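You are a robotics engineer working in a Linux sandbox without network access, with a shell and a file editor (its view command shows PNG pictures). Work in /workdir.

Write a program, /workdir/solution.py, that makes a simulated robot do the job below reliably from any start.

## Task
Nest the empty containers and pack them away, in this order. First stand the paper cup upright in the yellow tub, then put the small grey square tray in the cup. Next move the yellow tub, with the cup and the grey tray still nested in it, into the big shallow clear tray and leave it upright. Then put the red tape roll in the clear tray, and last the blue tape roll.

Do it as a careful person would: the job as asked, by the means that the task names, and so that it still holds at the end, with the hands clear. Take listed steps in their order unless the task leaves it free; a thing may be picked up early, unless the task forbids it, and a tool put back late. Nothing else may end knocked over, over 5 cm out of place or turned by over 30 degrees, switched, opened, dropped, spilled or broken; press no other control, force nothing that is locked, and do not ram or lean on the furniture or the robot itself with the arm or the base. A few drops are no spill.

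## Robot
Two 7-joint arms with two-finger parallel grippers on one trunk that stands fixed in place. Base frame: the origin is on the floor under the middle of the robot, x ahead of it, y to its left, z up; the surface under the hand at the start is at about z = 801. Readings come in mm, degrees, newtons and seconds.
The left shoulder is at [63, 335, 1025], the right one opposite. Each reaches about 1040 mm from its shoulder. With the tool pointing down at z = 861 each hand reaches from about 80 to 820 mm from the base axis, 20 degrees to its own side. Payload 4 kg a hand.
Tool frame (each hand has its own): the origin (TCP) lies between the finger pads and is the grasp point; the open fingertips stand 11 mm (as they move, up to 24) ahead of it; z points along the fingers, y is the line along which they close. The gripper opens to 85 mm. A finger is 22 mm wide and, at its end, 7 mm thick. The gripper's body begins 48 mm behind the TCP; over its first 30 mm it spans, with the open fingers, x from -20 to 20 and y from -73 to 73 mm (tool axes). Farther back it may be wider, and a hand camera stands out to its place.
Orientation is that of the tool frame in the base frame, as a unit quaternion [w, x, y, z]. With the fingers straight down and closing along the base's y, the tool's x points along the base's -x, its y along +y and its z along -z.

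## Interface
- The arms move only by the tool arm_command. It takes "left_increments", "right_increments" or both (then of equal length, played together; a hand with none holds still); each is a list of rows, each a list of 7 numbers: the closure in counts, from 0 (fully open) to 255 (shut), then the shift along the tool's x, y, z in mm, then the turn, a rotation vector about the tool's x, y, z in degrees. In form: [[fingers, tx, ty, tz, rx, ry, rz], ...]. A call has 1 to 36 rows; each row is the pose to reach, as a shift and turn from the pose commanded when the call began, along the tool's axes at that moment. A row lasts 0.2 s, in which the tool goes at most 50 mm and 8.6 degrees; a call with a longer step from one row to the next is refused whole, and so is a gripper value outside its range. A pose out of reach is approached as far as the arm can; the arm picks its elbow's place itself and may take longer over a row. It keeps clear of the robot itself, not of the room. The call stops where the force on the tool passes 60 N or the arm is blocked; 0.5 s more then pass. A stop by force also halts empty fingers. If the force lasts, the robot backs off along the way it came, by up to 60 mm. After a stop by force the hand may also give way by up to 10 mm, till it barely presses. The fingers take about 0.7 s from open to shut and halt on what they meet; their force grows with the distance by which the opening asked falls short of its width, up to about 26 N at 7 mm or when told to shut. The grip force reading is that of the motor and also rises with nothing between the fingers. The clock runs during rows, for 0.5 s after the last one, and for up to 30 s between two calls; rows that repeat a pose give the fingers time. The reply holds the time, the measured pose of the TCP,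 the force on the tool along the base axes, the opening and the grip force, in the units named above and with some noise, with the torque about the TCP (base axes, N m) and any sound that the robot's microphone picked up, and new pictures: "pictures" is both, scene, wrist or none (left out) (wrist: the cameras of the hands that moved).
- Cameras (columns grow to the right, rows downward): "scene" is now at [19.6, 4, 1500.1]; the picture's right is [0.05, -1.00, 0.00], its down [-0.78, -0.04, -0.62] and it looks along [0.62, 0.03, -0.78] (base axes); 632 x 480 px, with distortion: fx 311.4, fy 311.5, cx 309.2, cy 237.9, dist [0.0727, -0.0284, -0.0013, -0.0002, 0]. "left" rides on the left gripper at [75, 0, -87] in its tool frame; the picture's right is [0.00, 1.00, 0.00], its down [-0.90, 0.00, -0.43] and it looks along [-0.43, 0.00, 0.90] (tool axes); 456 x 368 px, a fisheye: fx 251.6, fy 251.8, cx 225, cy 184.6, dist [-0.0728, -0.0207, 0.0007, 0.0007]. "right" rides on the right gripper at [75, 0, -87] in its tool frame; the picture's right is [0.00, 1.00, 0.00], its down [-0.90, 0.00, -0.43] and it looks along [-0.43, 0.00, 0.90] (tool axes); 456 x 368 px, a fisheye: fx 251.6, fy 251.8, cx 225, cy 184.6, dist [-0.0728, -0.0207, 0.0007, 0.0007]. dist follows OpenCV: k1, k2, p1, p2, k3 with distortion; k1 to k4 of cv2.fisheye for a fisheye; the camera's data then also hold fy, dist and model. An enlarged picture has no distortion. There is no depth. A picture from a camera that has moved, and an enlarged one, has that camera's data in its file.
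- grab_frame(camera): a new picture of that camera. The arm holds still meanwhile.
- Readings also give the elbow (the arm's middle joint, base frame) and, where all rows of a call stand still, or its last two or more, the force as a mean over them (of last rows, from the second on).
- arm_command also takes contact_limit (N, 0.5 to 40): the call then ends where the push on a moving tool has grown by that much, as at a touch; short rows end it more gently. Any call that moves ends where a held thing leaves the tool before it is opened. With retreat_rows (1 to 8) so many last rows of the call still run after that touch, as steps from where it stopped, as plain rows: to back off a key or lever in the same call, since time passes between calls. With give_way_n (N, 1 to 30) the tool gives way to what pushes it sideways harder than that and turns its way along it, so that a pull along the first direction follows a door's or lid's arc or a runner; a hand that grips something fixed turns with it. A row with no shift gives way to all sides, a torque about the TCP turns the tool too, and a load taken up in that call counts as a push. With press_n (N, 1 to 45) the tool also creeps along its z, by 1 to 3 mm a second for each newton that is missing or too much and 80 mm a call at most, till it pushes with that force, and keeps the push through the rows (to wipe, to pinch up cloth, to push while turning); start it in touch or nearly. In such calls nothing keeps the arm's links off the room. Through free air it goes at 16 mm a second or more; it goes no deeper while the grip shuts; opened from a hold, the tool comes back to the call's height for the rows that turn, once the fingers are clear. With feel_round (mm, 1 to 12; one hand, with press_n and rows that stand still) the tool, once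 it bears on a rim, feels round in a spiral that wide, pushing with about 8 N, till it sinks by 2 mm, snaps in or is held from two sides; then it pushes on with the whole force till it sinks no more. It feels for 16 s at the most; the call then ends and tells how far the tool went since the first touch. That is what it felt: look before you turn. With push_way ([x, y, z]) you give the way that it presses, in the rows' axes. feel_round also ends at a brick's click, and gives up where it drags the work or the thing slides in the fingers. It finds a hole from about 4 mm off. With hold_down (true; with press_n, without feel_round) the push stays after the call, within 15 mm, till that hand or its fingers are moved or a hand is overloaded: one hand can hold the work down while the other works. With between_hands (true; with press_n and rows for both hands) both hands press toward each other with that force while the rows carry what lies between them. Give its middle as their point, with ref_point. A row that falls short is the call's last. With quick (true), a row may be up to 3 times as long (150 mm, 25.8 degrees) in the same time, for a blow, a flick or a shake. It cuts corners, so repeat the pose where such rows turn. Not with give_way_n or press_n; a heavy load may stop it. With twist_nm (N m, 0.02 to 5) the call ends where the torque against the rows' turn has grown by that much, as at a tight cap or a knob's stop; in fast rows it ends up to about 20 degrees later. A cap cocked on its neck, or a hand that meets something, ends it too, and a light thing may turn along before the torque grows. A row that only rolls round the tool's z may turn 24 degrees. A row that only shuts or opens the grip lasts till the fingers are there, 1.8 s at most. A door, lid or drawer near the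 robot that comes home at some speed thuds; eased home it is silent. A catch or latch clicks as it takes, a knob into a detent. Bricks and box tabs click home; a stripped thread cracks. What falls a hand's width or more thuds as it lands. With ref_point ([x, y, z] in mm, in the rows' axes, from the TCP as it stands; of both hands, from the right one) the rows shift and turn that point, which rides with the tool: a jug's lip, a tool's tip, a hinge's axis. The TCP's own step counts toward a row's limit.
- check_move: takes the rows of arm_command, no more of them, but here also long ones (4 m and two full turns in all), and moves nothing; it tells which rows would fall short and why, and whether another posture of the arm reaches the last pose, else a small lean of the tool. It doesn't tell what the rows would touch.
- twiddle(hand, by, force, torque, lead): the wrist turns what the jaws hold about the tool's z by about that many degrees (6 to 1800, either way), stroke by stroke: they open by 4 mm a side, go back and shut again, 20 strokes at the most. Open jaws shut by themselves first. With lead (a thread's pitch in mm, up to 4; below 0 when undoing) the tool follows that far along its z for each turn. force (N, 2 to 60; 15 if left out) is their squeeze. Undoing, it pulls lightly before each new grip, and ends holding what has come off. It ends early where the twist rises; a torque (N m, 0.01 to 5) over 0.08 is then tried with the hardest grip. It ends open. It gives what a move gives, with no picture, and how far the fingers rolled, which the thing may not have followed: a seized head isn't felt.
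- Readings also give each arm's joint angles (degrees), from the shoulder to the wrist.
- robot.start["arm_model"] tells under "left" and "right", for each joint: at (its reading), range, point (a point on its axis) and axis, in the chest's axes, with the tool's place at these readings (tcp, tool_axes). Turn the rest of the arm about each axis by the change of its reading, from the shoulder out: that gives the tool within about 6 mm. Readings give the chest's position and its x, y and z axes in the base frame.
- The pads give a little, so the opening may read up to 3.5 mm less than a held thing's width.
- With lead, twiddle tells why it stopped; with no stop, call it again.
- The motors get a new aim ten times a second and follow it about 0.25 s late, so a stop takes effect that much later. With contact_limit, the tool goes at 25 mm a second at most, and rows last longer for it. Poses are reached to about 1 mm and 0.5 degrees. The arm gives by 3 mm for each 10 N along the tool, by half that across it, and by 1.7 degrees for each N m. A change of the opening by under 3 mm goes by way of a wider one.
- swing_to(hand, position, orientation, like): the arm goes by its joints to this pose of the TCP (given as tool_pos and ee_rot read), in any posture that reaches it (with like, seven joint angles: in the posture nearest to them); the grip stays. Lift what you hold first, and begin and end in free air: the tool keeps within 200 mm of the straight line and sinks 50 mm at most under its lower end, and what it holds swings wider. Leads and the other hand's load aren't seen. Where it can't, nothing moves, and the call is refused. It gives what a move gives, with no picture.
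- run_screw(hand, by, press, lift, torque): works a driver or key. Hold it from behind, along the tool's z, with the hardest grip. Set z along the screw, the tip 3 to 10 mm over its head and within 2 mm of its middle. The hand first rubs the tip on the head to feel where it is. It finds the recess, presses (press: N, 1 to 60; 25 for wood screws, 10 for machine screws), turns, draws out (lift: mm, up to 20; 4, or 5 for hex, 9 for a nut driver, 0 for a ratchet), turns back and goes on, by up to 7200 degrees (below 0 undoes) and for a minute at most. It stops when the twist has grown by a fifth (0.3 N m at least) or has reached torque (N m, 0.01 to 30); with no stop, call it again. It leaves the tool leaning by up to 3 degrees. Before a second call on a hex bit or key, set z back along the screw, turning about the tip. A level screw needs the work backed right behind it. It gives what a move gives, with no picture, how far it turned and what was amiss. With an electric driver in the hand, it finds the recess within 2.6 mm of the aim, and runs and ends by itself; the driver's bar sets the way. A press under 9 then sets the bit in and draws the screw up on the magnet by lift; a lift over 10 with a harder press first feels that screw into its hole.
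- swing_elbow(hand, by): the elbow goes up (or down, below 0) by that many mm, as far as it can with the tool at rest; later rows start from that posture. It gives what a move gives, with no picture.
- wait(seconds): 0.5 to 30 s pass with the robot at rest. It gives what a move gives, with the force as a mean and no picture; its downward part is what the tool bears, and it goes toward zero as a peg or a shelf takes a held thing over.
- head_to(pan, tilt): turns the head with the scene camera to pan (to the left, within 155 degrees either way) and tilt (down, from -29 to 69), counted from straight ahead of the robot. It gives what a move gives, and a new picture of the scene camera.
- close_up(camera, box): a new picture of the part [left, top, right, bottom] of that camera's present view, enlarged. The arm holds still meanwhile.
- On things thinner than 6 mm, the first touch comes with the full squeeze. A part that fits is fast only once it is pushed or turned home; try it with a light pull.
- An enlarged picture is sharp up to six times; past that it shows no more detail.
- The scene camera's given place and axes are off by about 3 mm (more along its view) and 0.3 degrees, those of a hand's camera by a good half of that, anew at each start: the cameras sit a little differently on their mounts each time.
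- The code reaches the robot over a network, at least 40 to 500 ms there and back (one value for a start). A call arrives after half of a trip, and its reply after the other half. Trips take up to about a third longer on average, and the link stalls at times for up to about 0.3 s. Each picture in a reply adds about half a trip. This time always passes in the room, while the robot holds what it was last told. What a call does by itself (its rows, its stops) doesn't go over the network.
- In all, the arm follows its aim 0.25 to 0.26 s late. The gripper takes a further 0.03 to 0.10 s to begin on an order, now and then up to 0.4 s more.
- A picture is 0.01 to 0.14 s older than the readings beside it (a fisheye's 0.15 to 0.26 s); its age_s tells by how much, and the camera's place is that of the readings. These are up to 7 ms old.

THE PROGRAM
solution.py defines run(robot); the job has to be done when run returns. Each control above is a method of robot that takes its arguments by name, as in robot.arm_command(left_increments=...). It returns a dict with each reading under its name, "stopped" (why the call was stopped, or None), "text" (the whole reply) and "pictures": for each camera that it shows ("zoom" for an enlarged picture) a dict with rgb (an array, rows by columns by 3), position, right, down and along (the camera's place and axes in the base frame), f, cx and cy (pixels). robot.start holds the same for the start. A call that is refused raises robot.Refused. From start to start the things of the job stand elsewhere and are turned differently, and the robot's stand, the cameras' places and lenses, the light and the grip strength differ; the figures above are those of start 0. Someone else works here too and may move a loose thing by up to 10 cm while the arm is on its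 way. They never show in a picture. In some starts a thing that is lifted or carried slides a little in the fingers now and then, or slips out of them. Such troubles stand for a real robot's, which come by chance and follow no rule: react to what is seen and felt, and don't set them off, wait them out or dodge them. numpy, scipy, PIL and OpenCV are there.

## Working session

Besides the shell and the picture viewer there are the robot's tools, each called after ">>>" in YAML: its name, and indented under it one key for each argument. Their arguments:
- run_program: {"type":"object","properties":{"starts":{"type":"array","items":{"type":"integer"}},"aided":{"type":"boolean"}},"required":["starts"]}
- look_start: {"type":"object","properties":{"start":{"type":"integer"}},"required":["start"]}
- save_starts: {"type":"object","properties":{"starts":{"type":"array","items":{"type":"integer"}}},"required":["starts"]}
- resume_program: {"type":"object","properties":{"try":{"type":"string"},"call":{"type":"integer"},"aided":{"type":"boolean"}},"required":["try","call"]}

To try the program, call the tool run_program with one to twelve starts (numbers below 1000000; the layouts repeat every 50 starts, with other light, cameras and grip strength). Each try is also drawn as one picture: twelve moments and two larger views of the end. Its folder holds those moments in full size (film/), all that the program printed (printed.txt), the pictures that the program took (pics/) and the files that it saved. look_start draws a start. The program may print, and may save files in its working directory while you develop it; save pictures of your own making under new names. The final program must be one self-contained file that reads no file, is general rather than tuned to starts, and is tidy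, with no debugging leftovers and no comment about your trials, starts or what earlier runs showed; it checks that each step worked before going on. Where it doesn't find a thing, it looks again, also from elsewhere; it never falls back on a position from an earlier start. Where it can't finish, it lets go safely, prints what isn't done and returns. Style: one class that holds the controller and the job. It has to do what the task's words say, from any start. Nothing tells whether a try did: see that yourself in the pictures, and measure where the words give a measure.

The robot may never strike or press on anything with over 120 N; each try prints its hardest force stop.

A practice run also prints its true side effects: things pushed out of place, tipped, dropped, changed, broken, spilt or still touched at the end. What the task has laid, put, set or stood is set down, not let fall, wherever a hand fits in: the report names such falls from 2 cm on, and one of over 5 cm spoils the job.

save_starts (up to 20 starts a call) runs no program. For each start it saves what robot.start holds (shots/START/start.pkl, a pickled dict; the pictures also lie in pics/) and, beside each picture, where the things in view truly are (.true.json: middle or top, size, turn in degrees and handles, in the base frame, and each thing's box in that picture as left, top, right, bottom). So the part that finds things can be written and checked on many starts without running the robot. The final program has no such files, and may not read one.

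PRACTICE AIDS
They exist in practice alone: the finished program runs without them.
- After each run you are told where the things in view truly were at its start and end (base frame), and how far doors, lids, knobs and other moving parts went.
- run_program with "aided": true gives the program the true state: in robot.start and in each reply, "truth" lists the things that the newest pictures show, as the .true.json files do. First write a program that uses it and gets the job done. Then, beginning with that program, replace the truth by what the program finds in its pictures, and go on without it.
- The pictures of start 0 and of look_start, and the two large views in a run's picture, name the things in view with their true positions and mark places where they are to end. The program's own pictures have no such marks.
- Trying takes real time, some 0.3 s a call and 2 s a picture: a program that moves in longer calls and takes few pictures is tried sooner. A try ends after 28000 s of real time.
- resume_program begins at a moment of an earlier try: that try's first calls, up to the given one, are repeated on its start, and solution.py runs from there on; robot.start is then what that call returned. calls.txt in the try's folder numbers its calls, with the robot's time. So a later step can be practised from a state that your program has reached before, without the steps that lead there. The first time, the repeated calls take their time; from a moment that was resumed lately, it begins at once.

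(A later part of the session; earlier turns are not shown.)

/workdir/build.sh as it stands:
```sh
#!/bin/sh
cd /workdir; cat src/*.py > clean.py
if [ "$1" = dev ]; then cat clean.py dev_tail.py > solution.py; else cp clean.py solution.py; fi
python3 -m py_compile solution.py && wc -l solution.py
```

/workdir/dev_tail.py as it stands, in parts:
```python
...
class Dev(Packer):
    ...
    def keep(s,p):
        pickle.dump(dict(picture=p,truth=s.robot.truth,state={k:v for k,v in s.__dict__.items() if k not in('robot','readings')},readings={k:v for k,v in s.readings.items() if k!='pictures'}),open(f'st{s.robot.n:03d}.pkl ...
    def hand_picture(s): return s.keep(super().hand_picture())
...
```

```bash
cd /workdir; cat src/d_motion.py src/e_job.py
```

```text
    # ------------------------------------------------------------------ motion

    def note(self, readings):
        """Take over new readings; what the hand holds goes along with it, unless it has slipped out."""
        self.readings = readings
        for name, pose in self.load.items():
            self.poses[name] = self.tool(self.hand) @ pose
        if self.load:
            name = next(iter(self.load))
            if readings[self.hand + "_gripper_width"] < 0.3 * PINCHES[name].holding:
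                self.load = {}
                raise RuntimeError(f"the {LABELS[name]} slipped out of the fingers")

    def command(self, poses, **options):
        """Send the working hand through poses, one for each row; returns why it stopped early, if it did."""
        steps = inv(self.tool(self.hand)) @ poses
        rows = np.c_[np.full(len(steps), round(255 - 3 * self.opening)), steps[:, :3, 3],
                     Rotation.from_matrix(steps[:, :3, :3]).as_rotvec(degrees=True)]
        self.note(self.robot.arm_command(**{self.hand + "_increments": rows.round(3).tolist()}, **options))
        return self.readings["stopped"]

    def set_opening(self, opening):
        self.opening = opening
        self.command(np.array([self.tool(self.hand)] * 2))

    def spaced(self, waypoints, stride):
        """Evenly spaced poses from the working hand's pose through the waypoints."""
        path = np.array([self.tool(self.hand), *waypoints])
        turns = Rotation.from_matrix(path[:, :3, :3])
        efforts = np.maximum(norm(np.diff(path[:, :3, 3], axis=0), axis=1) / stride,
                             np.degrees((turns[:-1].inv() * turns[1:]).magnitude()) / 6)
        marks = np.append(0, np.cumsum(efforts + 1e-6))
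        ticks = np.linspace(0, marks[-1], int(marks[-1]) + 2)[1:]
        poses = self.frame(*interp1d(marks, path[:, :3, 3].T)(ticks))
        poses[:, :3, :3] = Slerp(marks, turns)(ticks).as_matrix()
        return poses

    def follow(self, waypoints):
        """Move the working hand through free air, keeping the elbow up."""
        while len(waypoints):
            poses = self.spaced(waypoints, 25 if self.load else 40)
            if self.command(poses[:10]):
                raise RuntimeError(f"the {self.hand} arm was stopped on its way")
            self.raise_elbow()
            waypoints = poses[10:]

    def raise_elbow(self):
        """Swing a strayed elbow back up; with a nearly straight wrist only if it nears the furniture."""
        elbow = np.array(self.readings[self.hand + "_elbow"])
        stray = norm(elbow - self.joints(self.hand, self.tool(self.hand))[0])
        room = self.gaps(elbow[None], 50, self.furniture(self.hand)).min()
        if stray > 45 and (room < 50 or self.readings[self.hand + "_joint angles"][5] > 25):
            self.note(self.robot.swing_elbow(hand=self.hand, by=100))

    def feel(self, target, force):
        """Move slowly toward a pose until a touch; returns how far short of it the hand ends."""
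        while True:
            poses = self.spaced([target], 3)
            if self.command(poses[:36], contact_limit=force) or len(poses) <= 36:
                return norm((self.tool(self.hand) - target)[:3, 3])

    def shift_over(self, target):
        """Go straight over a pose nearby, at the present height."""
        self.follow([self.frame(z=(self.tool(self.hand) - target)[2, 3]) @ target])

    def travel(self, hand, target, opening):
        """Bring a hand over a pose, by a way that passes over everything."""
        if self.hand != hand:
            self.park()
        self.hand, self.opening = hand, opening
        self.follow(self.route(hand, self.tool(hand), target, max(opening, 20), self.load)[0])
        if self.difference(target, self.tool(hand))[0] > 10:
            raise RuntimeError(f"the {hand} hand did not get where it was sent")

    def rise(self):
        """Lift the working hand straight up, clear of everything."""
        tool = self.tool(self.hand)
        self.follow(self.route(self.hand, tool, tool, self.opening, self.load)[0][:1])

    def park(self):
        """Take the working hand out of the head's view and bring the arm back to its plain posture."""
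        if self.hand:
            place, posture = PARKS[self.hand]
            self.follow(self.route(self.hand, self.tool(self.hand), self.frame(*place, roll=180), self.opening, {})[0])
            if np.abs(np.subtract(self.readings[self.hand + "_joint angles"], posture)).max() > 45:
                self.swing_to_park(self.hand)
            self.hand = None

    def swing_to_park(self, hand):
        place, posture = PARKS[hand]
        self.note(self.robot.swing_to(hand=hand, position=place, orientation=[0, 1, 0, 0], like=posture))

    # ------------------------------------------------------------------ the job

    def backed_off(self, tool):
        """The pose from which the fingers go onto a wall, and to which they leave it."""
        return self.frame(z=20) @ tool @ self.frame(z=-16)

    def pick_up(self, name, move):
        """Go to a thing, correct the aim by two looks and pinch its wall."""
        pinch, planned = PINCHES[name], dict(self.poses)
        grip = inv(self.poses[name]) @ move.pick
        self.travel(move.hand, self.backed_off(move.pick), pinch.opening)
        for tolerance in (20, 6):
            expected = self.poses[name] @ grip
            if not self.look(name) or self.difference(expected, self.poses[name] @ grip)[0] > tolerance:
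                raise RuntimeError(f"the {LABELS[name]} is not where it was")
            if any(self.difference(pose, self.poses[other])[0] > 25 for other, pose in planned.items()):
                raise RuntimeError(f"something near the {LABELS[name]} is not where it was")
            entry = self.backed_off(self.poses[name] @ grip)
            self.shift_over(entry)
            if self.feel(entry, 4) > 6:
                raise RuntimeError(f"the hand touched something above the {LABELS[name]}")
        if self.feel(self.poses[name] @ grip, 3) > 5:
            raise RuntimeError(f"the fingers did not get round the wall of the {LABELS[name]}")
        self.set_opening(0)
        if not 0.4 * pinch.holding < self.readings[self.hand + "_gripper_width"] < pinch.holding + 9:
            raise RuntimeError(f"the fingers missed the wall of the {LABELS[name]}")
        # Shutting centres the wall between the fingers; an error along or up the wall stays.
        along, _, up = (inv(self.poses[name] @ grip) @ self.tool(self.hand))[:3, 3]
        self.load = self.as_load(name, grip @ self.frame(along, 0, up))
        self.rise()
        self.check_load(self.hand_picture())

    def set_down(self, name, container, place):
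        """Carry the held thing over its place, correct the aim by looking, and lower it till it stands."""
        for _ in range(6):
            self.travel(self.hand, place, 0)
            if not self.look(container) and not self.locate(container, self.head_picture()):
                raise RuntimeError(f"the {LABELS[container]} is not where it was")
            place = self.plan(name, container)[0].place
            if max(self.difference(self.tool(self.hand), place)) < 13:
                self.shift_over(place)
                if self.feel(self.frame(z=-20) @ place, 2.5) < 28:
                    self.let_go()
                    return
        raise RuntimeError(f"the {LABELS[name]} did not come to stand")

    def let_go(self):
        name = next(iter(self.load))
        self.load = {}
        self.set_opening(max(PINCHES[name].release, self.readings[self.hand + "_gripper_width"] + 4))
        self.feel(self.frame(z=30) @ self.tool(self.hand) @ self.frame(z=-8 * (name == "tub")), 5)
        self.rise()

    def free_hand(self):
        """After a step has gone amiss: stand what the hand holds on the bench, or else just open it."""
        if self.load:
            name = next(iter(self.load))
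            try:
                self.set_down(name, None, self.plan(name, None)[0].place)
            except (RuntimeError, self.robot.Refused):
                if self.load:
                    self.feel(self.frame(z=TABLE - 10 - self.poses[name][2, 3]) @ self.tool(self.hand), 3)
                    self.let_go()
        elif self.hand and self.opening == 0:
            self.set_opening(min(self.readings[self.hand + "_gripper_width"] + 10, 85))

    def open_steps(self):
        return [name for name, container in STEPS.items()
                if name not in self.nested_in(container) or not (self.upright(self.poses[name]) or name == "grey")]

    def work(self):
        """Do the first open step, look at the whole bench again, and go on till none is left."""
        self.calibrate()
        for hand in SHOULDERS:
            self.swing_to_park(hand)
        for _ in range(30):
            try:
                self.free_hand()
                self.park()
                self.survey()
                if not self.open_steps():
                    break
                name = self.open_steps()[0]
                for needed in {name, STEPS[name]} - self.poses.keys():
                    raise RuntimeError(f"the {LABELS[needed]} is not found")
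                move, container = self.plan(name, STEPS[name])
                self.pick_up(name, move)
                self.set_down(name, container, move.place)
                if container == "cup":
                    self.confirm_nest()
            except (RuntimeError, self.robot.Refused) as trouble:
                print(f"Looking again: {trouble}.")
                self.troubles += 1
                if self.troubles > 7:
                    break
        self.free_hand()
        self.park()
        for name in self.open_steps():
            print(f"Not done: the {LABELS[name]} does not stand in the {LABELS[STEPS[name]]}.")


def run(robot):
    Packer(robot).work()
```

```bash
cd /workdir; sed -i "s/k not in('robot','readings')}/k not in('robot','readings','last')}/" dev_tail.py; ./build.sh dev
```

```text
983 solution.py
```

>>> run_program:
  starts: [50]
  aided: true

```text
start 50: the program ran to its end; ended at 553 s after 334 calls; force stops 0; side effects: none; picture: runs/008_start50/film.png
truly, at the start (base frame, mm): paper cup middle [391.0, -54.0, 858.0], turned 94.0 degrees; count tub top [460.0, 106.0, 805.0], turned -61.0 degrees; bracket tray middle [532.0, 377.0, 809.0], turned 44.0 degrees; yellow parts tub middle [460.0, 106.0, 829.0], turned -61.0 degrees; tub tray top [946.0, -34.0, 805.0], turned 113.0 degrees; tape roll middle [820.0, 390.0, 825.0], turned 71.0 degrees; clear top tray middle [946.0, -34.0, 832.0], turned 113.0 degrees; masking tape middle [472.0, -302.0, 814.0], turned 129.0 degrees
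truly, at the end (base frame, mm): paper cup middle [953.0, -91.0, 866.0], turned 87.0 degrees; count tub top [954.0, -114.0, 809.0], turned -82.0 degrees; bracket tray middle [952.0, -90.0, 870.0], turned -93.0 degrees; yellow parts tub middle [954.0, -114.0, 833.0], turned -82.0 degrees; tub tray top [946.0, -34.0, 805.0], turned 113.0 degrees; tape roll middle [968.0, 84.0, 829.0], turned 51.0 degrees; clear top tray middle [946.0, -34.0, 832.0], turned 113.0 degrees; masking tape middle [859.0, 50.0, 818.0], turned 166.0 degrees
Looking again: the yellow tub did not come to stand.
Looking again: the blue tape roll slipped out of the fingers.
Looking again: no clear way into the clear tray.
cup>tub:r17 grey>cup:l12 tub>tray:r36 tub>tray:r43 red>tray:l47 blue>tray:l30 blue>tray:l30 blue>tray:r40 | corner [ 339.1 -361. ] room 52 j5 66.3
```

```bash
cd /workdir; grep -v '^  #' runs/008_start50/log.txt | cut -c1-200
```

```text
ROUND 2
  see#4 head tray q0.90 ok [943.8 -30.4 832. ] ERR [-2.2  3.6  0. ] yaw -0.6 tilt 0/0
  see#5 head tub q0.72 ok [461.6 112.8 828.5] ERR [ 1.6  6.8 -0.5] yaw -0.4 tilt 0/0
  see#6 head cup q0.99 ok [390.9 -47.3 857. ] ERR [-0.1  6.7 -1. ] yaw 0.0 tilt 0/0
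  see#7 head red q1.00 ok [818.6 394.2 825. ] ERR [-1.4  4.2  0. ] yaw 0.0 tilt 0/0
  see#8 head blue q1.00 ok [ 470.9 -293.4  813.5] ERR [-1.1  8.6 -0.5] yaw 0.0 tilt 0/0
  see#9 head grey q0.80 ok [532.  381.8 809. ] ERR [0.  4.8 0. ] yaw 1.2 tilt 0/0
PLAN#9 cup->tub right cost 28 lean 17 pick [397.9 -89.3 915. ] place [470.7  89.9 919. ] 0.1s
  see#12 right cup q0.99 ok [391.4 -53.8 857. ] ERR [ 0.4  0.2 -1. ] yaw 0.0 tilt 0/0
  see#12 right blue q1.00 ok [ 472.1 -303.   813.5] ERR [ 0.1 -1.  -0.5] yaw 0.0 tilt 0/0
  see#16 right cup q0.96 ok [391.4 -54.1 857. ] ERR [ 0.4 -0.1 -1. ] yaw 0.0 tilt 0/0
  see#16 right blue q1.00 ok [ 471.8 -303.6  813.5] ERR [-0.2 -1.6 -0.5] yaw 0.0 tilt 0/0
  load#23 cup q0.99 before [391.1 -55.  881.2] ERR [-1.9 -1.  -1.8] yaw 0.0 tilt 0/3 after [393.3 -54.  882.6] ERR [ 0.3 -0.  -0.4] yaw 0.0 tilt 2/3
  load#29 cup q0.88 before [455.3 131.6 940.9] ERR [ 0.3 -0.4 -0.1] yaw 0.0 tilt 2/3 after [455.6 131.8 941.1] ERR [ 0.6 -0.2  0.1] yaw 0.0 tilt 3/3
  see#29 right tub q1.00 ok [460.7 105.9 828.5] ERR [ 0.7 -0.1 -0.5] yaw -0.1 tilt 0/0
PLAN#29 cup->tub right cost 12 lean 14 pick [470.4  91.  998.8] place [469.5  82.9 919.4] 0.0s
ROUND 36
  see#40 head tray q0.90 ok [943.6 -30.4 832. ] ERR [-2.4  3.6  0. ] yaw -0.6 tilt 0/0
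  see#41 head tub q0.89 ok [462.6 113.2 828.5] ERR [ 2.6  7.2 -0.5] yaw -0.1 tilt 0/0
  see#42 head cup q0.95 ok [453.1 126.9 861.2] ERR [ 0.1  5.9 -0.8] yaw 0.0 tilt 0/0
  see#43 head red q1.00 ok [818.6 394.2 825. ] ERR [-1.4  4.2  0. ] yaw 0.0 tilt 0/0
  see#44 head blue q1.00 ok [ 470.9 -293.4  813.5] ERR [-1.1  8.6 -0.5] yaw 0.0 tilt 0/0
  see#45 head grey q0.80 ok [532.  381.8 809. ] ERR [0.  4.8 0. ] yaw 1.2 tilt 0/0
PLAN#45 grey->cup left cost 135 lean 12 pick [514.  394.2 832.8] place [465.7 135.2 905.7] 0.1s
  see#48 left grey q0.89 ok [531.1 376.9 809. ] ERR [-0.9 -0.1  0. ] yaw -0.4 tilt 0/0
  see#52 left grey q0.91 ok [531.1 376.8 809. ] ERR [-0.9 -0.2  0. ] yaw -0.2 tilt 0/0
  load#59 grey q1.00 before [530.5 375.4 833.4] ERR [-1.5 -0.6 -0.6] yaw -0.2 tilt 0/0 after [531.3 375.8 835.3] ERR [-0.7 -0.2  1.3] yaw 0.1 tilt 1/0
  load#65 grey q0.77 before [451.  124.9 956. ] ERR [0.  0.9 4. ] yaw 0.6 tilt 14/13 after [451.3 124.3 955.9] ERR [0.3 0.3 3.9] yaw 0.7 tilt 14/13
  see#65 left tub q0.91 ok [460.7 105.6 828.5] ERR [ 0.7 -0.4 -0.5] yaw 0.5 tilt 0/0
  see#65 left cup q1.00 ok [453.9 120.5 861.2] ERR [ 0.9 -0.5 -0.8] yaw 0.0 tilt 0/0
PLAN#65 grey->cup left cost 68 lean 11 pick [464.5 134.  982.1] place [466.8 129.8 903.7] 0.0s
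  nest#74 q0.80 [457.1 119.5 865.6] ERR [ 3.1 -2.5 -0.4] yaw -0.4 tilt 14/14
ROUND 74
  see#78 head tray q0.90 ok [943.7 -30.4 832. ] ERR [-2.3  3.6  0. ] yaw -0.6 tilt 0/0
  see#79 head tub q0.89 ok [462.6 113.2 828.5] ERR [ 2.6  7.2 -0.5] yaw -0.0 tilt 0/0
  see#80 head cup q0.94 ok [454.4 127.6 861.2] ERR [-0.6  5.6 -0.8] yaw 0.0 tilt 0/0
  see#81 head red q1.00 ok [818.6 394.2 825. ] ERR [-1.4  4.2  0. ] yaw 0.0 tilt 0/0
  see#82 head blue q1.00 ok [ 470.9 -293.4  813.5] ERR [-1.1  8.6 -0.5] yaw 0.0 tilt 0/0
PLAN#82 tub->tray right cost 114 lean 36 pick [467.1  43.1 860.9] place [ 916.  -190.7  864.9] 2.3s
  see#86 right tub q0.98 ok [460.1 106.  828.5] ERR [ 0.1  0.  -0.5] yaw 0.2 tilt 0/0
  see#86 right cup q0.99 ok [454.7 122.6 861.2] ERR [-0.3  0.6 -0.8] yaw 0.0 tilt 0/0
  see#90 right tub q1.00 ok [459.8 106.3 828.5] ERR [-0.2  0.3 -0.5] yaw 0.3 tilt 0/0
  see#90 right cup q0.95 ok [454.4 122.9 861.2] ERR [-0.6  0.9 -0.8] yaw 0.0 tilt 0/0
  load#97 tub q0.91 before [460.1 105.1 852. ] ERR [ 0.1  2.1 17. ] yaw 1.2 tilt 0/3 after [457.6 102.  843.1] ERR [-2.4 -1.   8.1] yaw -0.1 tilt 11/3
  load#103 tub q0.85 before [ 937.9 -122.8  928. ] ERR [-2.1 -0.8  7. ] yaw -0.8 tilt 10/2 after [ 937.9 -122.3  927.8] ERR [-2.1 -0.3  6.8] yaw -0.6 tilt 11/2
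  see#103 right tray q0.78 ok [952.  -37.2 832. ] ERR [ 6.  -3.2  0. ] yaw 0.4 tilt 0/0
PLAN#103 tub->tray right cost 39 lean 48 pick [ 919.9 -187.8  969.4] place [ 930.8 -183.3  866.5] 0.9s
  load#108 tub q0.83 before [ 952.3 -115.   911.8] ERR [-3.7 -1.   5.8] yaw -0.5 tilt 0/11 after [ 952.  -114.7  911.9] ERR [-4.  -0.7  5.9] yaw -0.1 tilt 0/11
  see#108 right tray q0.73 ok [952.3 -36.4 832. ] ERR [ 6.3 -2.4  0. ] yaw 0.3 tilt 0/0
PLAN#108 tub->tray right cost 17 lean 48 pick [ 929.6 -183.5  945.5] place [ 930.6 -182.5  866.5] 0.9s
  load#113 tub q0.83 before [ 953.3 -115.3  911.7] ERR [-3.7 -1.3  5.7] yaw -0.5 tilt 0/11 after [ 953.  -115.2  911.5] ERR [-4.  -1.2  5.5] yaw -0.3 tilt 0/11
  see#113 right tray q0.75 ok [952.4 -36.6 832. ] ERR [ 6.4 -2.6  0. ] yaw 0.2 tilt 0/0
PLAN#113 tub->tray right cost 16 lean 48 pick [ 930.5 -183.7  945.7] place [ 930.3 -182.8  866.5] 0.8s
  load#118 tub q0.85 before [ 954.  -116.   911.2] ERR [-4.  -1.   5.2] yaw 0.3 tilt 0/11 after [ 954.3 -116.   911.2] ERR [-3.7 -1.   5.2] yaw 0.3 tilt 0/11
  see#118 right tray q0.75 ok [952.6 -36.6 832. ] ERR [ 6.6 -2.6  0. ] yaw 0.3 tilt 0/0
PLAN#118 tub->tray right cost 16 lean 48 pick [ 930.8 -184.3  945.4] place [ 930.6 -182.9  866.5] 0.9s
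  load#123 tub q0.88 before [ 953.9 -113.2  911.4] ERR [-2.1 -0.2  8.4] yaw -0.1 tilt 0/6 after [ 952.3 -113.5  909. ] ERR [-3.7 -0.5  6. ] yaw -0.2 tilt 2/6
  see#123 right tray q0.78 ok [952.3 -36.5 832. ] ERR [ 6.3 -2.5  0. ] yaw 0.4 tilt 0/0
PLAN#123 tub->tray right cost 20 lean 50 pick [ 930.1 -181.5  945.5] place [ 930.8 -182.9  867.5] 0.8s
  load#128 tub q0.88 before [ 952.4 -113.2  912.9] ERR [-3.6 -1.2  5.9] yaw -0.5 tilt 0/9 after [ 952.6 -113.1  912.8] ERR [-3.4 -1.1  5.8] yaw -0.5 tilt 0/9
  see#128 right tray q0.74 ok [952.5 -36.8 832. ] ERR [ 6.5 -2.8  0. ] yaw 0.4 tilt 0/0
PLAN#128 tub->tray right cost 17 lean 50 pick [ 929.7 -181.7  948. ] place [ 931.  -183.3  867.7] 0.9s
!! Looking again: the yellow tub did not come to stand.
ROUND 130
PLAN#130 tub->None right cost 56 lean 50 pick [ 933.  -184.8  880.8] place [713.  127.8 863.7] 0.1s
  load#134 tub q0.90 before [706.5 197.6 924.2] ERR [-1.5 -1.4  7.2] yaw -0.8 tilt 0/4 after [705.8 197.4 921.8] ERR [-2.2 -1.6  4.8] yaw -1.1 tilt 1/4
PLAN#134 tub->None right cost 11 lean 51 pick [710.5 125.4 959.4] place [713.3 127.7 865.6] 0.1s
  load#139 tub q0.90 before [708.7 200.4 860.1] ERR [-2.3 -1.6  5.1] yaw -1.0 tilt 0/5 after [708.9 200.5 859.4] ERR [-2.1 -1.5  4.4] yaw -1.2 tilt 0/5
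PLAN#139 tub->None right cost 7 lean 51 pick [713.  128.1 897.2] place [713.5 127.6 866.3] 0.1s
  load#144 tub q0.91 before [708.7 199.7 860.6] ERR [-1.3 -1.3  4.6] yaw -0.9 tilt 0/5 after [708.  199.6 860.5] ERR [-2.  -1.4  4.5] yaw -0.5 tilt 0/5
PLAN#144 tub->None right cost 8 lean 51 pick [713.2 127.4 898.6] place [713.6 127.7 866.5] 0.1s
  load#149 tub q0.91 before [708.9 199.9 859.3] ERR [-2.1 -1.1  4.3] yaw -0.7 tilt 0/5 after [709.1 199.8 858.9] ERR [-1.9 -1.2  3.9] yaw -0.8 tilt 0/5
PLAN#149 tub->None right cost 7 lean 51 pick [713.7 127.6 897.2] place [713.7 127.7 866.6] 0.1s
  load#154 tub q0.91 before [708.8 199.7 859.9] ERR [-2.2 -1.3  3.9] yaw -0.8 tilt 0/5 after [709.1 199.8 859.6] ERR [-1.9 -1.2  3.6] yaw -0.9 tilt 0/5
PLAN#154 tub->None right cost 7 lean 51 pick [713.5 127.6 898.3] place [713.5 127.6 866.9] 0.1s
  load#159 tub q0.91 before [707.4 197.9 860.9] ERR [-1.6 -1.1  4.9] yaw -0.9 tilt 0/4 after [707.2 197.9 859.2] ERR [-1.8 -1.1  3.2] yaw -0.9 tilt 0/4
PLAN#159 tub->None right cost 8 lean 51 pick [712.  125.4 899. ] place [713.9 127.6 868.4] 0.1s
  see#168 head tray q0.90 ok [943.7 -30.5 832. ] ERR [-2.3  3.5  0. ] yaw -0.6 tilt 0/0
  see#169 head tub q0.88 ok [714.5 209.4 828.7] ERR [ 2.5  6.4 -0.3] yaw -0.4 tilt 0/0
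  see#170 head cup q0.95 ok [701.6 228.5 861.2] ERR [-1.4  4.5 -0.8] yaw 0.0 tilt 0/0
  see#171 head red q1.00 ok [818.6 394.2 825. ] ERR [-1.4  4.2  0. ] yaw 0.0 tilt 0/0
  see#172 head blue q1.00 ok [ 470.9 -293.4  813.5] ERR [-1.1  8.6 -0.5] yaw 0.0 tilt 0/0
PLAN#172 tub->tray right cost 95 lean 43 pick [721.  140.  860.3] place [ 928.1 -186.1  864.1] 2.4s
  see#176 right tub q0.97 ok [712.7 202.8 828.7] ERR [ 0.7 -0.2 -0.3] yaw -0.3 tilt 0/0
  see#176 right cup q0.99 ok [703.6 224.7 861.2] ERR [ 0.6  0.7 -0.8] yaw 0.0 tilt 0/0
  see#180 right tub q1.00 ok [712.7 202.5 828.7] ERR [ 0.7 -0.5 -0.3] yaw -0.1 tilt 0/0
  see#180 right cup q0.94 ok [703.9 224.5 861.2] ERR [ 0.9  0.5 -0.8] yaw 0.0 tilt 0/0
  load#187 tub q1.00 before [712.6 202.6 852.8] ERR [-0.4 -0.4 -0.2] yaw -0.1 tilt 0/0 after [712.6 202.6 852.7] ERR [-0.4 -0.4 -0.3] yaw -0.2 tilt 0/0
  load#191 tub q1.00 before [ 948.6 -120.   921.4] ERR [-0.4  0.  -0.6] yaw 0.2 tilt 0/0 after [ 948.8 -119.9  921.2] ERR [-0.2  0.1 -0.8] yaw 0.2 tilt 0/0
  see#191 right tray q0.82 ok [953.  -36.5 832. ] ERR [ 7.  -2.5  0. ] yaw 0.2 tilt 0/0
PLAN#191 tub->tray right cost 24 lean 43 pick [ 928.2 -186.5  952.6] place [ 934.8 -181.3  863.8] 0.8s
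ROUND 196
  see#200 head tray q0.90 ok [943.7 -30.4 832. ] ERR [-2.3  3.6  0. ] yaw -0.6 tilt 0/0
  see#201 head tub q0.61 ok [ 954.7 -107.1  832.7] ERR [ 0.7  6.9 -0.3] yaw -0.8 tilt 0/0
  see#202 head cup q0.94 ok [948.  -83.8 865.2] ERR [-5.   7.2 -0.8] yaw 0.0 tilt 0/0
  see#203 head red q1.00 ok [818.5 394.2 825. ] ERR [-1.5  4.2  0. ] yaw 0.0 tilt 0/0
  see#204 head blue q1.00 ok [ 470.9 -293.4  813.5] ERR [-1.1  8.6 -0.5] yaw 0.0 tilt 0/0
PLAN#204 red->tray left cost 100 lean 47 pick [816.3 358.8 851.6] place [948.3  53.  855.6] 0.5s
  see#208 left red q0.97 ok [820.7 388.9 825. ] ERR [ 0.7 -1.1  0. ] yaw 0.0 tilt 0/0
  see#212 left red q0.93 ok [821.4 389.7 825. ] ERR [ 1.4 -0.3  0. ] yaw 0.0 tilt 0/0
  load#219 red q0.94 before [820.7 391.3 848.9] ERR [ 1.7  1.3 -1.1] yaw 0.0 tilt 0/1 after [819.7 390.5 850.5] ERR [0.7 0.5 0.5] yaw 0.0 tilt 1/1
  load#224 red q0.99 before [966.2  82.8 976.5] ERR [ 1.2 -0.2  0.5] yaw 0.0 tilt 1/1 after [965.5  82.5 977.3] ERR [ 0.5 -0.5  1.3] yaw 0.0 tilt 1/1
  see#224 left tray q0.64 ok [946.5 -40.  832. ] ERR [ 0.5 -6.   0. ] yaw -1.3 tilt 0/0
  see#224 left tub q0.62 NO [ 955.3 -116.5  832.7] ERR [ 1.3 -2.5 -0.3] yaw 0.4 tilt 0/0
  see#224 left cup q0.93 ok [954.1 -91.5 865.2] ERR [ 1.1 -0.5 -0.8] yaw 0.0 tilt 0/0
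PLAN#224 red->tray left cost 57 lean 47 pick [ 947.7   53.4 1001.1] place [953.7  53.2 853.2] 0.3s
ROUND 230
  see#235 head tray q0.90 ok [943.7 -30.4 832. ] ERR [-2.3  3.6  0. ] yaw -0.6 tilt 0/0
  see#236 head tub q0.61 ok [ 954.7 -107.1  832.7] ERR [ 0.7  6.9 -0.3] yaw -0.8 tilt 0/0
  see#237 head cup q0.91 ok [948.1 -83.9 865.2] ERR [-4.9  7.1 -0.8] yaw 0.0 tilt 0/0
  see#238 head red q1.00 ok [964.3  90.2 829.2] ERR [-3.7  6.2  0.2] yaw 0.0 tilt 0/0
  see#239 head blue q1.00 ok [ 470.9 -293.4  813.5] ERR [-1.1  8.6 -0.5] yaw 0.0 tilt 0/0
PLAN#239 blue->tray left cost 137 lean 30 pick [ 503.9 -260.6  834.3] place [878.4  60.9 838.3] 0.2s
  see#245 left blue q1.00 ok [ 472.9 -302.4  813.5] ERR [ 0.9 -0.4 -0.5] yaw 0.0 tilt 0/0
  see#249 left blue q1.00 ok [ 472.5 -302.2  813.5] ERR [ 0.5 -0.2 -0.5] yaw 0.0 tilt 0/0
!! Looking again: the blue tape roll slipped out of the fingers.
ROUND 254
  see#260 head tray q0.90 ok [943.6 -30.4 832. ] ERR [-2.4  3.6  0. ] yaw -0.6 tilt 0/0
  see#261 head tub q0.57 ok [ 953.9 -106.7  832.7] ERR [-0.1  7.3 -0.3] yaw -1.4 tilt 0/0
  see#262 head cup q0.92 ok [948.  -83.9 865.2] ERR [-5.   7.1 -0.8] yaw 0.0 tilt 0/0
  see#263 head red q1.00 ok [964.3  90.2 829.2] ERR [-3.7  6.2  0.2] yaw 0.0 tilt 0/0
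  see#264 head blue q1.00 ok [ 490.3 -292.7  813.6] ERR [-1.7  8.3 -0.4] yaw 0.0 tilt 0/0
PLAN#264 blue->tray left cost 137 lean 30 pick [ 524.5 -261.2  834.3] place [878.4  60.9 838.3] 0.2s
  see#269 left blue q1.00 ok [ 492.6 -301.7  813.6] ERR [ 0.6 -0.7 -0.4] yaw 0.0 tilt 0/0
  see#273 left blue q1.00 ok [ 492.1 -301.5  813.6] ERR [ 0.1 -0.5 -0.4] yaw 0.0 tilt 0/0
  load#280 blue q1.00 before [ 489.7 -302.3  884.7] ERR [-1.3  1.7 -0.3] yaw 0.0 tilt 0/2 after [ 490.9 -304.   885. ] ERR [-0.1  0.   0. ] yaw 0.0 tilt 1/2
  load#285 blue q1.00 before [867.7  16.7 921.6] ERR [-1.3 -0.3  0.6] yaw 0.0 tilt 1/6 after [868.6  16.4 921.1] ERR [-0.4 -0.6  0.1] yaw 0.0 tilt 4/6
  see#285 left tray q0.70 ok [944.7 -26.6 832. ] ERR [-1.3  7.4  0. ] yaw -2.6 tilt 0/0
  see#285 left tub q0.60 NO [ 954.7 -115.5  832.7] ERR [ 0.7 -1.5 -0.3] yaw 0.1 tilt 0/0
  see#285 left cup q0.93 ok [954.2 -91.4 865.2] ERR [ 1.2 -0.4 -0.8] yaw 0.0 tilt 0/0
  see#285 left red q0.97 ok [969.   85.2 829.2] ERR [1.  1.2 0.2] yaw 0.0 tilt 0/0
!! Looking again: no clear way into the clear tray.
ROUND 285
PLAN#285 blue->None left cost 65 lean 26 pick [878.3  62.  942.5] place [622.6  44.3 835.5] 0.1s
  load#289 blue q1.00 before [607.5   0.4 910.4] ERR [-0.5  0.4  0.4] yaw 0.0 tilt 0/7 after [608.2  -0.1 910.1] ERR [ 0.2 -0.1  0.1] yaw 0.0 tilt 4/7
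PLAN#289 blue->None left cost 21 lean 22 pick [621.   44.6 932.6] place [623.5  44.1 836.4] 0.1s
  see#298 head tray q0.89 ok [943.7 -30.5 832. ] ERR [-2.3  3.5  0. ] yaw -0.5 tilt 0/0
  see#299 head tub q0.61 ok [ 954.8 -107.1  832.7] ERR [ 0.8  6.9 -0.3] yaw -0.8 tilt 0/0
  see#300 head cup q0.93 ok [948.1 -83.8 865.2] ERR [-4.9  7.2 -0.8] yaw 0.0 tilt 0/0
  see#301 head red q1.00 ok [964.3  90.2 829.2] ERR [-3.7  6.2  0.2] yaw 0.0 tilt 0/0
  see#302 head blue q1.00 ok [609.2   6.3 813.7] ERR [-1.8  6.3 -0.3] yaw 0.0 tilt 0/0
PLAN#302 blue->tray right cost 109 lean 40 pick [627.4 -36.6 833.7] place [863.5   3.5 837.5] 0.2s
  see#306 right blue q1.00 ok [610.9  -0.2 813.7] ERR [-0.1 -0.2 -0.3] yaw 0.0 tilt 0/0
  see#310 right blue q1.00 ok [610.6   0.  813.7] ERR [-0.4  0.  -0.3] yaw 0.0 tilt 0/0
  load#317 blue q1.00 before [611.4  -1.4 838.9] ERR [ 0.4  0.6 -0.1] yaw 0.0 tilt 0/0 after [611.1  -2.  839.1] ERR [ 0.1 -0.   0.1] yaw 0.0 tilt 0/0
  load#321 blue q1.00 before [854.9  50.6 904.5] ERR [-0.1  0.6 -0.5] yaw 0.0 tilt 0/1 after [854.8  50.6 904.4] ERR [-0.2  0.6 -0.6] yaw 0.0 tilt 1/1
  see#321 right tray q0.77 ok [948.1 -29.2 832. ] ERR [2.1 4.8 0. ] yaw -1.7 tilt 0/0
  see#321 right tub q1.00 ok [ 954.2 -114.6  832.7] ERR [ 0.2 -0.6 -0.3] yaw -0.0 tilt 0/0
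  see#321 right cup q0.87 ok [954.5 -91.5 865.2] ERR [ 1.5 -0.5 -0.8] yaw 0.0 tilt 0/0
  see#321 right red q0.98 ok [969.8  84.8 829.2] ERR [1.8 0.8 0.2] yaw 0.0 tilt 0/0
PLAN#321 blue->tray right cost 73 lean 39 pick [865.4   5.5 924.5] place [872.8   7.8 837.8] 0.1s
ROUND 326
  see#330 head tray q0.90 ok [943.8 -30.5 832. ] ERR [-2.2  3.5  0. ] yaw -0.6 tilt 0/0
  see#331 head tub q0.61 ok [ 954.7 -107.1  832.7] ERR [ 0.7  6.9 -0.3] yaw -0.8 tilt 0/0
  see#332 head cup q0.92 ok [948.1 -83.9 865.2] ERR [-4.9  7.1 -0.8] yaw 0.0 tilt 0/0
  see#333 head red q1.00 ok [964.5  90.2 829.2] ERR [-3.5  6.2  0.2] yaw 0.0 tilt 0/0
  see#334 head blue q0.81 ok [855.9  56.2 817.8] ERR [-3.1  6.2 -0.2] yaw 0.0 tilt 0/0
ROUND 334
!! cup>tub:r17 grey>cup:l12 tub>tray:r36 tub>tray:r43 red>tray:l47 blue>tray:l30 blue>tray:l30 blue>tray:r40 | corner [ 339.1 -361. ] room 52 j5 66.3
```

View /workdir/runs/008_start50/film.png

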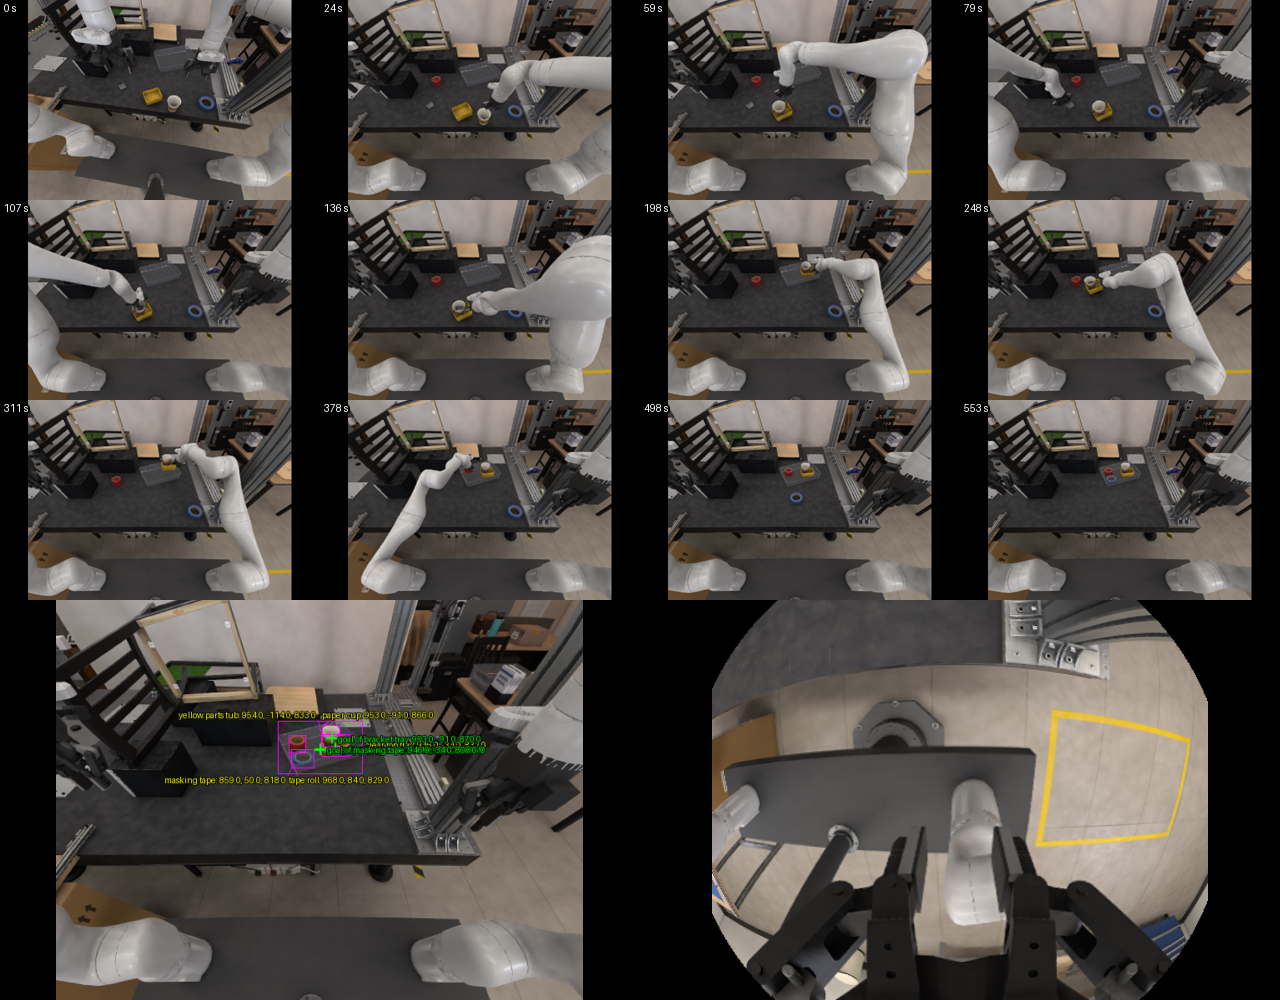

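```bash
cd /workdir; awk '/PLAN#82/,/ROUND 130/' runs/008_start50/log.txt | grep -v see# | cut -c1-260
```

```text
PLAN#82 tub->tray right cost 114 lean 36 pick [467.1  43.1 860.9] place [ 916.  -190.7  864.9] 2.3s
  #83 arm_com right n10 cl [445.1 -75.6 985.5] w18.0 F[0.5, 0.1, -0.3] q[ 22  10 -19 115  22  32 -35] stray 28 room 203 t126.3  
  #84 arm_com right n3 cl [456.   42.  978.3] w18.0 F[-0.3, -0.3, -0.1] q[ 41  18 -11 111  44  23 -59] stray 26 room 228 t127.7  
  #87 arm_com right n1 cl [456.9  29.8 979.3] w18.0 F[0.1, 0.2, 0.1] q[ 39  17 -12 113  43  21 -56] stray 25 room 227 t129.9  
  #88 arm_com right n29 cl4 [455.   31.8 895.3] w18.0 F[-0.4, 0.5, -0.1] q[ 65  26  22 120  65   1 -84] stray 47 room 272 t136.4  
  #91 arm_com right n1 cl [456.8  31.  894.3] w18.0 F[-0.4, 0.1, -0.1] q[ 62  26  19 120  65   2 -83] stray 42 room 272 t138.7  
  #92 arm_com right n1 cl4 [456.6  31.2 894. ] w18.0 F[-0.4, 0.5, -0.5] q[ 67  27  25 121  66  -1 -85] stray 54 room 272 t139.5  
  #93 arm_com right n12 cl3 [465.   36.4 861. ] w18.0 F[-0.3, -0.4, 0.8] q[ 74  35  36 121  60 -10 -82] stray 102 room 272 t142.6  
  #94 arm_com right n2 cl [465.   36.1 861.1] w2.9 F[-0.3, -0.4, -0.1] q[ 74  35  36 121  60 -10 -82] stray 102 room 272 t144.0  
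  #95 arm_com right n1 cl [465.7  35.3 886.1] w3.8 F[-0.7, 0.1, 0.5] q[ 64  28  23 119  66   0 -85] stray 52 room 272 t144.9  
  load#97 tub q0.91 before [460.1 105.1 852. ] ERR [ 0.1  2.1 17. ] yaw 1.2 tilt 0/3 after [457.6 102.  843.1] ERR [-2.4 -1.   8.1] yaw -0.1 tilt 11/3
  #98 arm_com right n10 cl [618.8  14.6 968.1] w3.4 F[0.4, -0.9, -1.2] q[ 24  32 -17  92  40  27 -45] stray 51 room 154 t149.4  
  #99 swing_e right n0 cl [618.6  14.5 968. ] w3.4 F[0.3, 0.5, -1.3] q[ 35  30   0  92  20  23 -29] stray 9 room 195 t151.1  
  #100 arm_com right n10 cl [ 827.3 -108.1  971.4] w3.4 F[0.7, 0.5, -1.0] q[ 14  49  -7  57  12  40 -12] stray 24 room 99 t153.9  
  #101 arm_com right n5 cl [ 920.  -187.8  969.6] w3.4 F[0.3, 0.4, 0.0] q[ 8 63 -8 26 10 55 -5] stray 16 room 69 t155.5  
  load#103 tub q0.85 before [ 937.9 -122.8  928. ] ERR [-2.1 -0.8  7. ] yaw -0.8 tilt 10/2 after [ 937.9 -122.3  927.8] ERR [-2.1 -0.3  6.8] yaw -0.6 tilt 11/2
PLAN#103 tub->tray right cost 39 lean 48 pick [ 919.9 -187.8  969.4] place [ 930.8 -183.3  866.5] 0.9s
  #104 arm_com right n2 cl [ 928.  -183.1  969.3] w3.4 F[-0.6, -0.2, -1.5] q[ 6 57 -9 48 10 28 -6] stray 27 room 55 t159.4  
  #105 arm_com right n36 cl2.5 [ 931.7 -183.4  882.1] w3.4 F[0.4, 0.4, 0.0] q[ 6 62 -8 53 10 18 -6] stray 26 room 56 t166.2 stopped in row 31 (right hand): the force on the tool changed by as much as was asked; the commanded pose now lies on the row's li 
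  #106 arm_com right n4 cl [ 929.6 -183.5  946.1] w3.4 F[-0.3, 0.5, -0.3] q[ 5 58 -9 50 10 25 -5] stray 29 room 52 t167.9  
  load#108 tub q0.83 before [ 952.3 -115.   911.8] ERR [-3.7 -1.   5.8] yaw -0.5 tilt 0/11 after [ 952.  -114.7  911.9] ERR [-4.  -0.7  5.9] yaw -0.1 tilt 0/11
PLAN#108 tub->tray right cost 17 lean 48 pick [ 929.6 -183.5  945.5] place [ 930.6 -182.5  866.5] 0.9s
  #109 arm_com right n1 cl [ 930.5 -182.9  946.2] w3.4 F[0.2, -0.4, -0.2] q[ 6 58 -8 50 10 25 -6] stray 24 room 59 t171.9  
  #110 arm_com right n34 cl2.5 [ 931.  -183.   882.1] w3.4 F[0.7, 0.6, 0.5] q[ 6 62 -6 54 10 17 -7] stray 22 room 61 t177.3 stopped in row 24 (right hand): the force on the tool changed by as much as was asked; the commanded pose now lies on the row's li 
  #111 arm_com right n4 cl [ 930.5 -183.7  945.8] w3.4 F[-0.2, -0.2, -0.5] q[ 6 58 -8 50  9 25 -5] stray 23 room 57 t178.8  
  load#113 tub q0.83 before [ 953.3 -115.3  911.7] ERR [-3.7 -1.3  5.7] yaw -0.5 tilt 0/11 after [ 953.  -115.2  911.5] ERR [-4.  -1.2  5.5] yaw -0.3 tilt 0/11
PLAN#113 tub->tray right cost 16 lean 48 pick [ 930.5 -183.7  945.7] place [ 930.3 -182.8  866.5] 0.8s
  #114 arm_com right n1 cl [ 930.6 -183.1  946.6] w3.4 F[-0.3, -0.5, -1.1] q[ 6 58 -7 50 10 24 -6] stray 25 room 57 t182.2  
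  #115 arm_com right n34 cl2.5 [ 930.4 -180.5  882.1] w3.4 F[0.1, -0.5, -0.1] q[ 7 62 -6 54 10 17 -7] stray 22 room 62 t187.7 stopped in row 24 (right hand): the force on the tool changed by as much as was asked; the commanded pose now lies on the row's li 
  #116 arm_com right n4 cl [ 931.  -184.4  946.1] w3.4 F[-0.6, 0.8, -0.6] q[ 6 58 -7 50  9 24 -6] stray 25 room 57 t189.2  
  load#118 tub q0.85 before [ 954.  -116.   911.2] ERR [-4.  -1.   5.2] yaw 0.3 tilt 0/11 after [ 954.3 -116.   911.2] ERR [-3.7 -1.   5.2] yaw 0.3 tilt 0/11
PLAN#118 tub->tray right cost 16 lean 48 pick [ 930.8 -184.3  945.4] place [ 930.6 -182.9  866.5] 0.9s
  #119 arm_com right n1 cl [ 931.6 -182.4  945.6] w3.4 F[-0.2, 0.6, -1.0] q[ 6 58 -7 50  9 24 -6] stray 22 room 61 t192.7  
  #120 arm_com right n34 cl2.5 [ 930.3 -182.4  882. ] w3.4 F[0.0, -0.4, -0.3] q[ 6 62 -6 54  9 17 -6] stray 20 room 62 t198.3 stopped in row 25 (right hand): the force on the tool changed by as much as was asked; the commanded pose now lies on the row's li 
  #121 arm_com right n4 cl [ 929.9 -181.7  946.2] w3.4 F[-1.0, -0.9, -0.3] q[ 7 58 -6 50  8 25 -6] stray 22 room 63 t200.0  
  load#123 tub q0.88 before [ 953.9 -113.2  911.4] ERR [-2.1 -0.2  8.4] yaw -0.1 tilt 0/6 after [ 952.3 -113.5  909. ] ERR [-3.7 -0.5  6. ] yaw -0.2 tilt 2/6
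PLAN#123 tub->tray right cost 20 lean 50 pick [ 930.1 -181.5  945.5] place [ 930.8 -182.9  867.5] 0.8s
  #124 arm_com right n1 cl [ 931.4 -183.2  945.5] w3.4 F[0.6, 0.5, -0.8] q[ 6 57 -7 54  9 20 -6] stray 24 room 57 t203.3  
  #125 arm_com right n33 cl2.5 [ 930.6 -183.2  880.9] w3.4 F[-0.6, 0.3, 0.3] q[ 7 61 -6 57  9 12 -6] stray 26 room 57 t208.8 stopped in row 24 (right hand): the force on the tool changed by as much as was asked; the commanded pose now lies on the row's li 
  #126 arm_com right n4 cl [ 929.6 -181.7  949. ] w3.4 F[0.0, 0.7, -1.1] q[ 6 57 -7 54  8 20 -6] stray 21 room 60 t210.3  
  load#128 tub q0.88 before [ 952.4 -113.2  912.9] ERR [-3.6 -1.2  5.9] yaw -0.5 tilt 0/9 after [ 952.6 -113.1  912.8] ERR [-3.4 -1.1  5.8] yaw -0.5 tilt 0/9
PLAN#128 tub->tray right cost 17 lean 50 pick [ 929.7 -181.7  948. ] place [ 931.  -183.3  867.7] 0.9s
  #129 arm_com right n1 cl [ 931.3 -183.3  948. ] w3.4 F[-0.6, -0.2, -0.6] q[ 6 57 -7 53  8 21 -6] stray 19 room 62 t213.6  
  #130 arm_com right n34 cl2.5 [ 933.  -184.8  880.8] w3.4 F[-0.5, 0.8, 0.4] q[ 6 62 -6 56  8 13 -6] stray 18 room 62 t219.4 stopped in row 25 (right hand): the force on the tool changed by as much as was asked; the commanded pose now lies on the row's li 
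!! Looking again: the yellow tub did not come to stand.
ROUND 130
```

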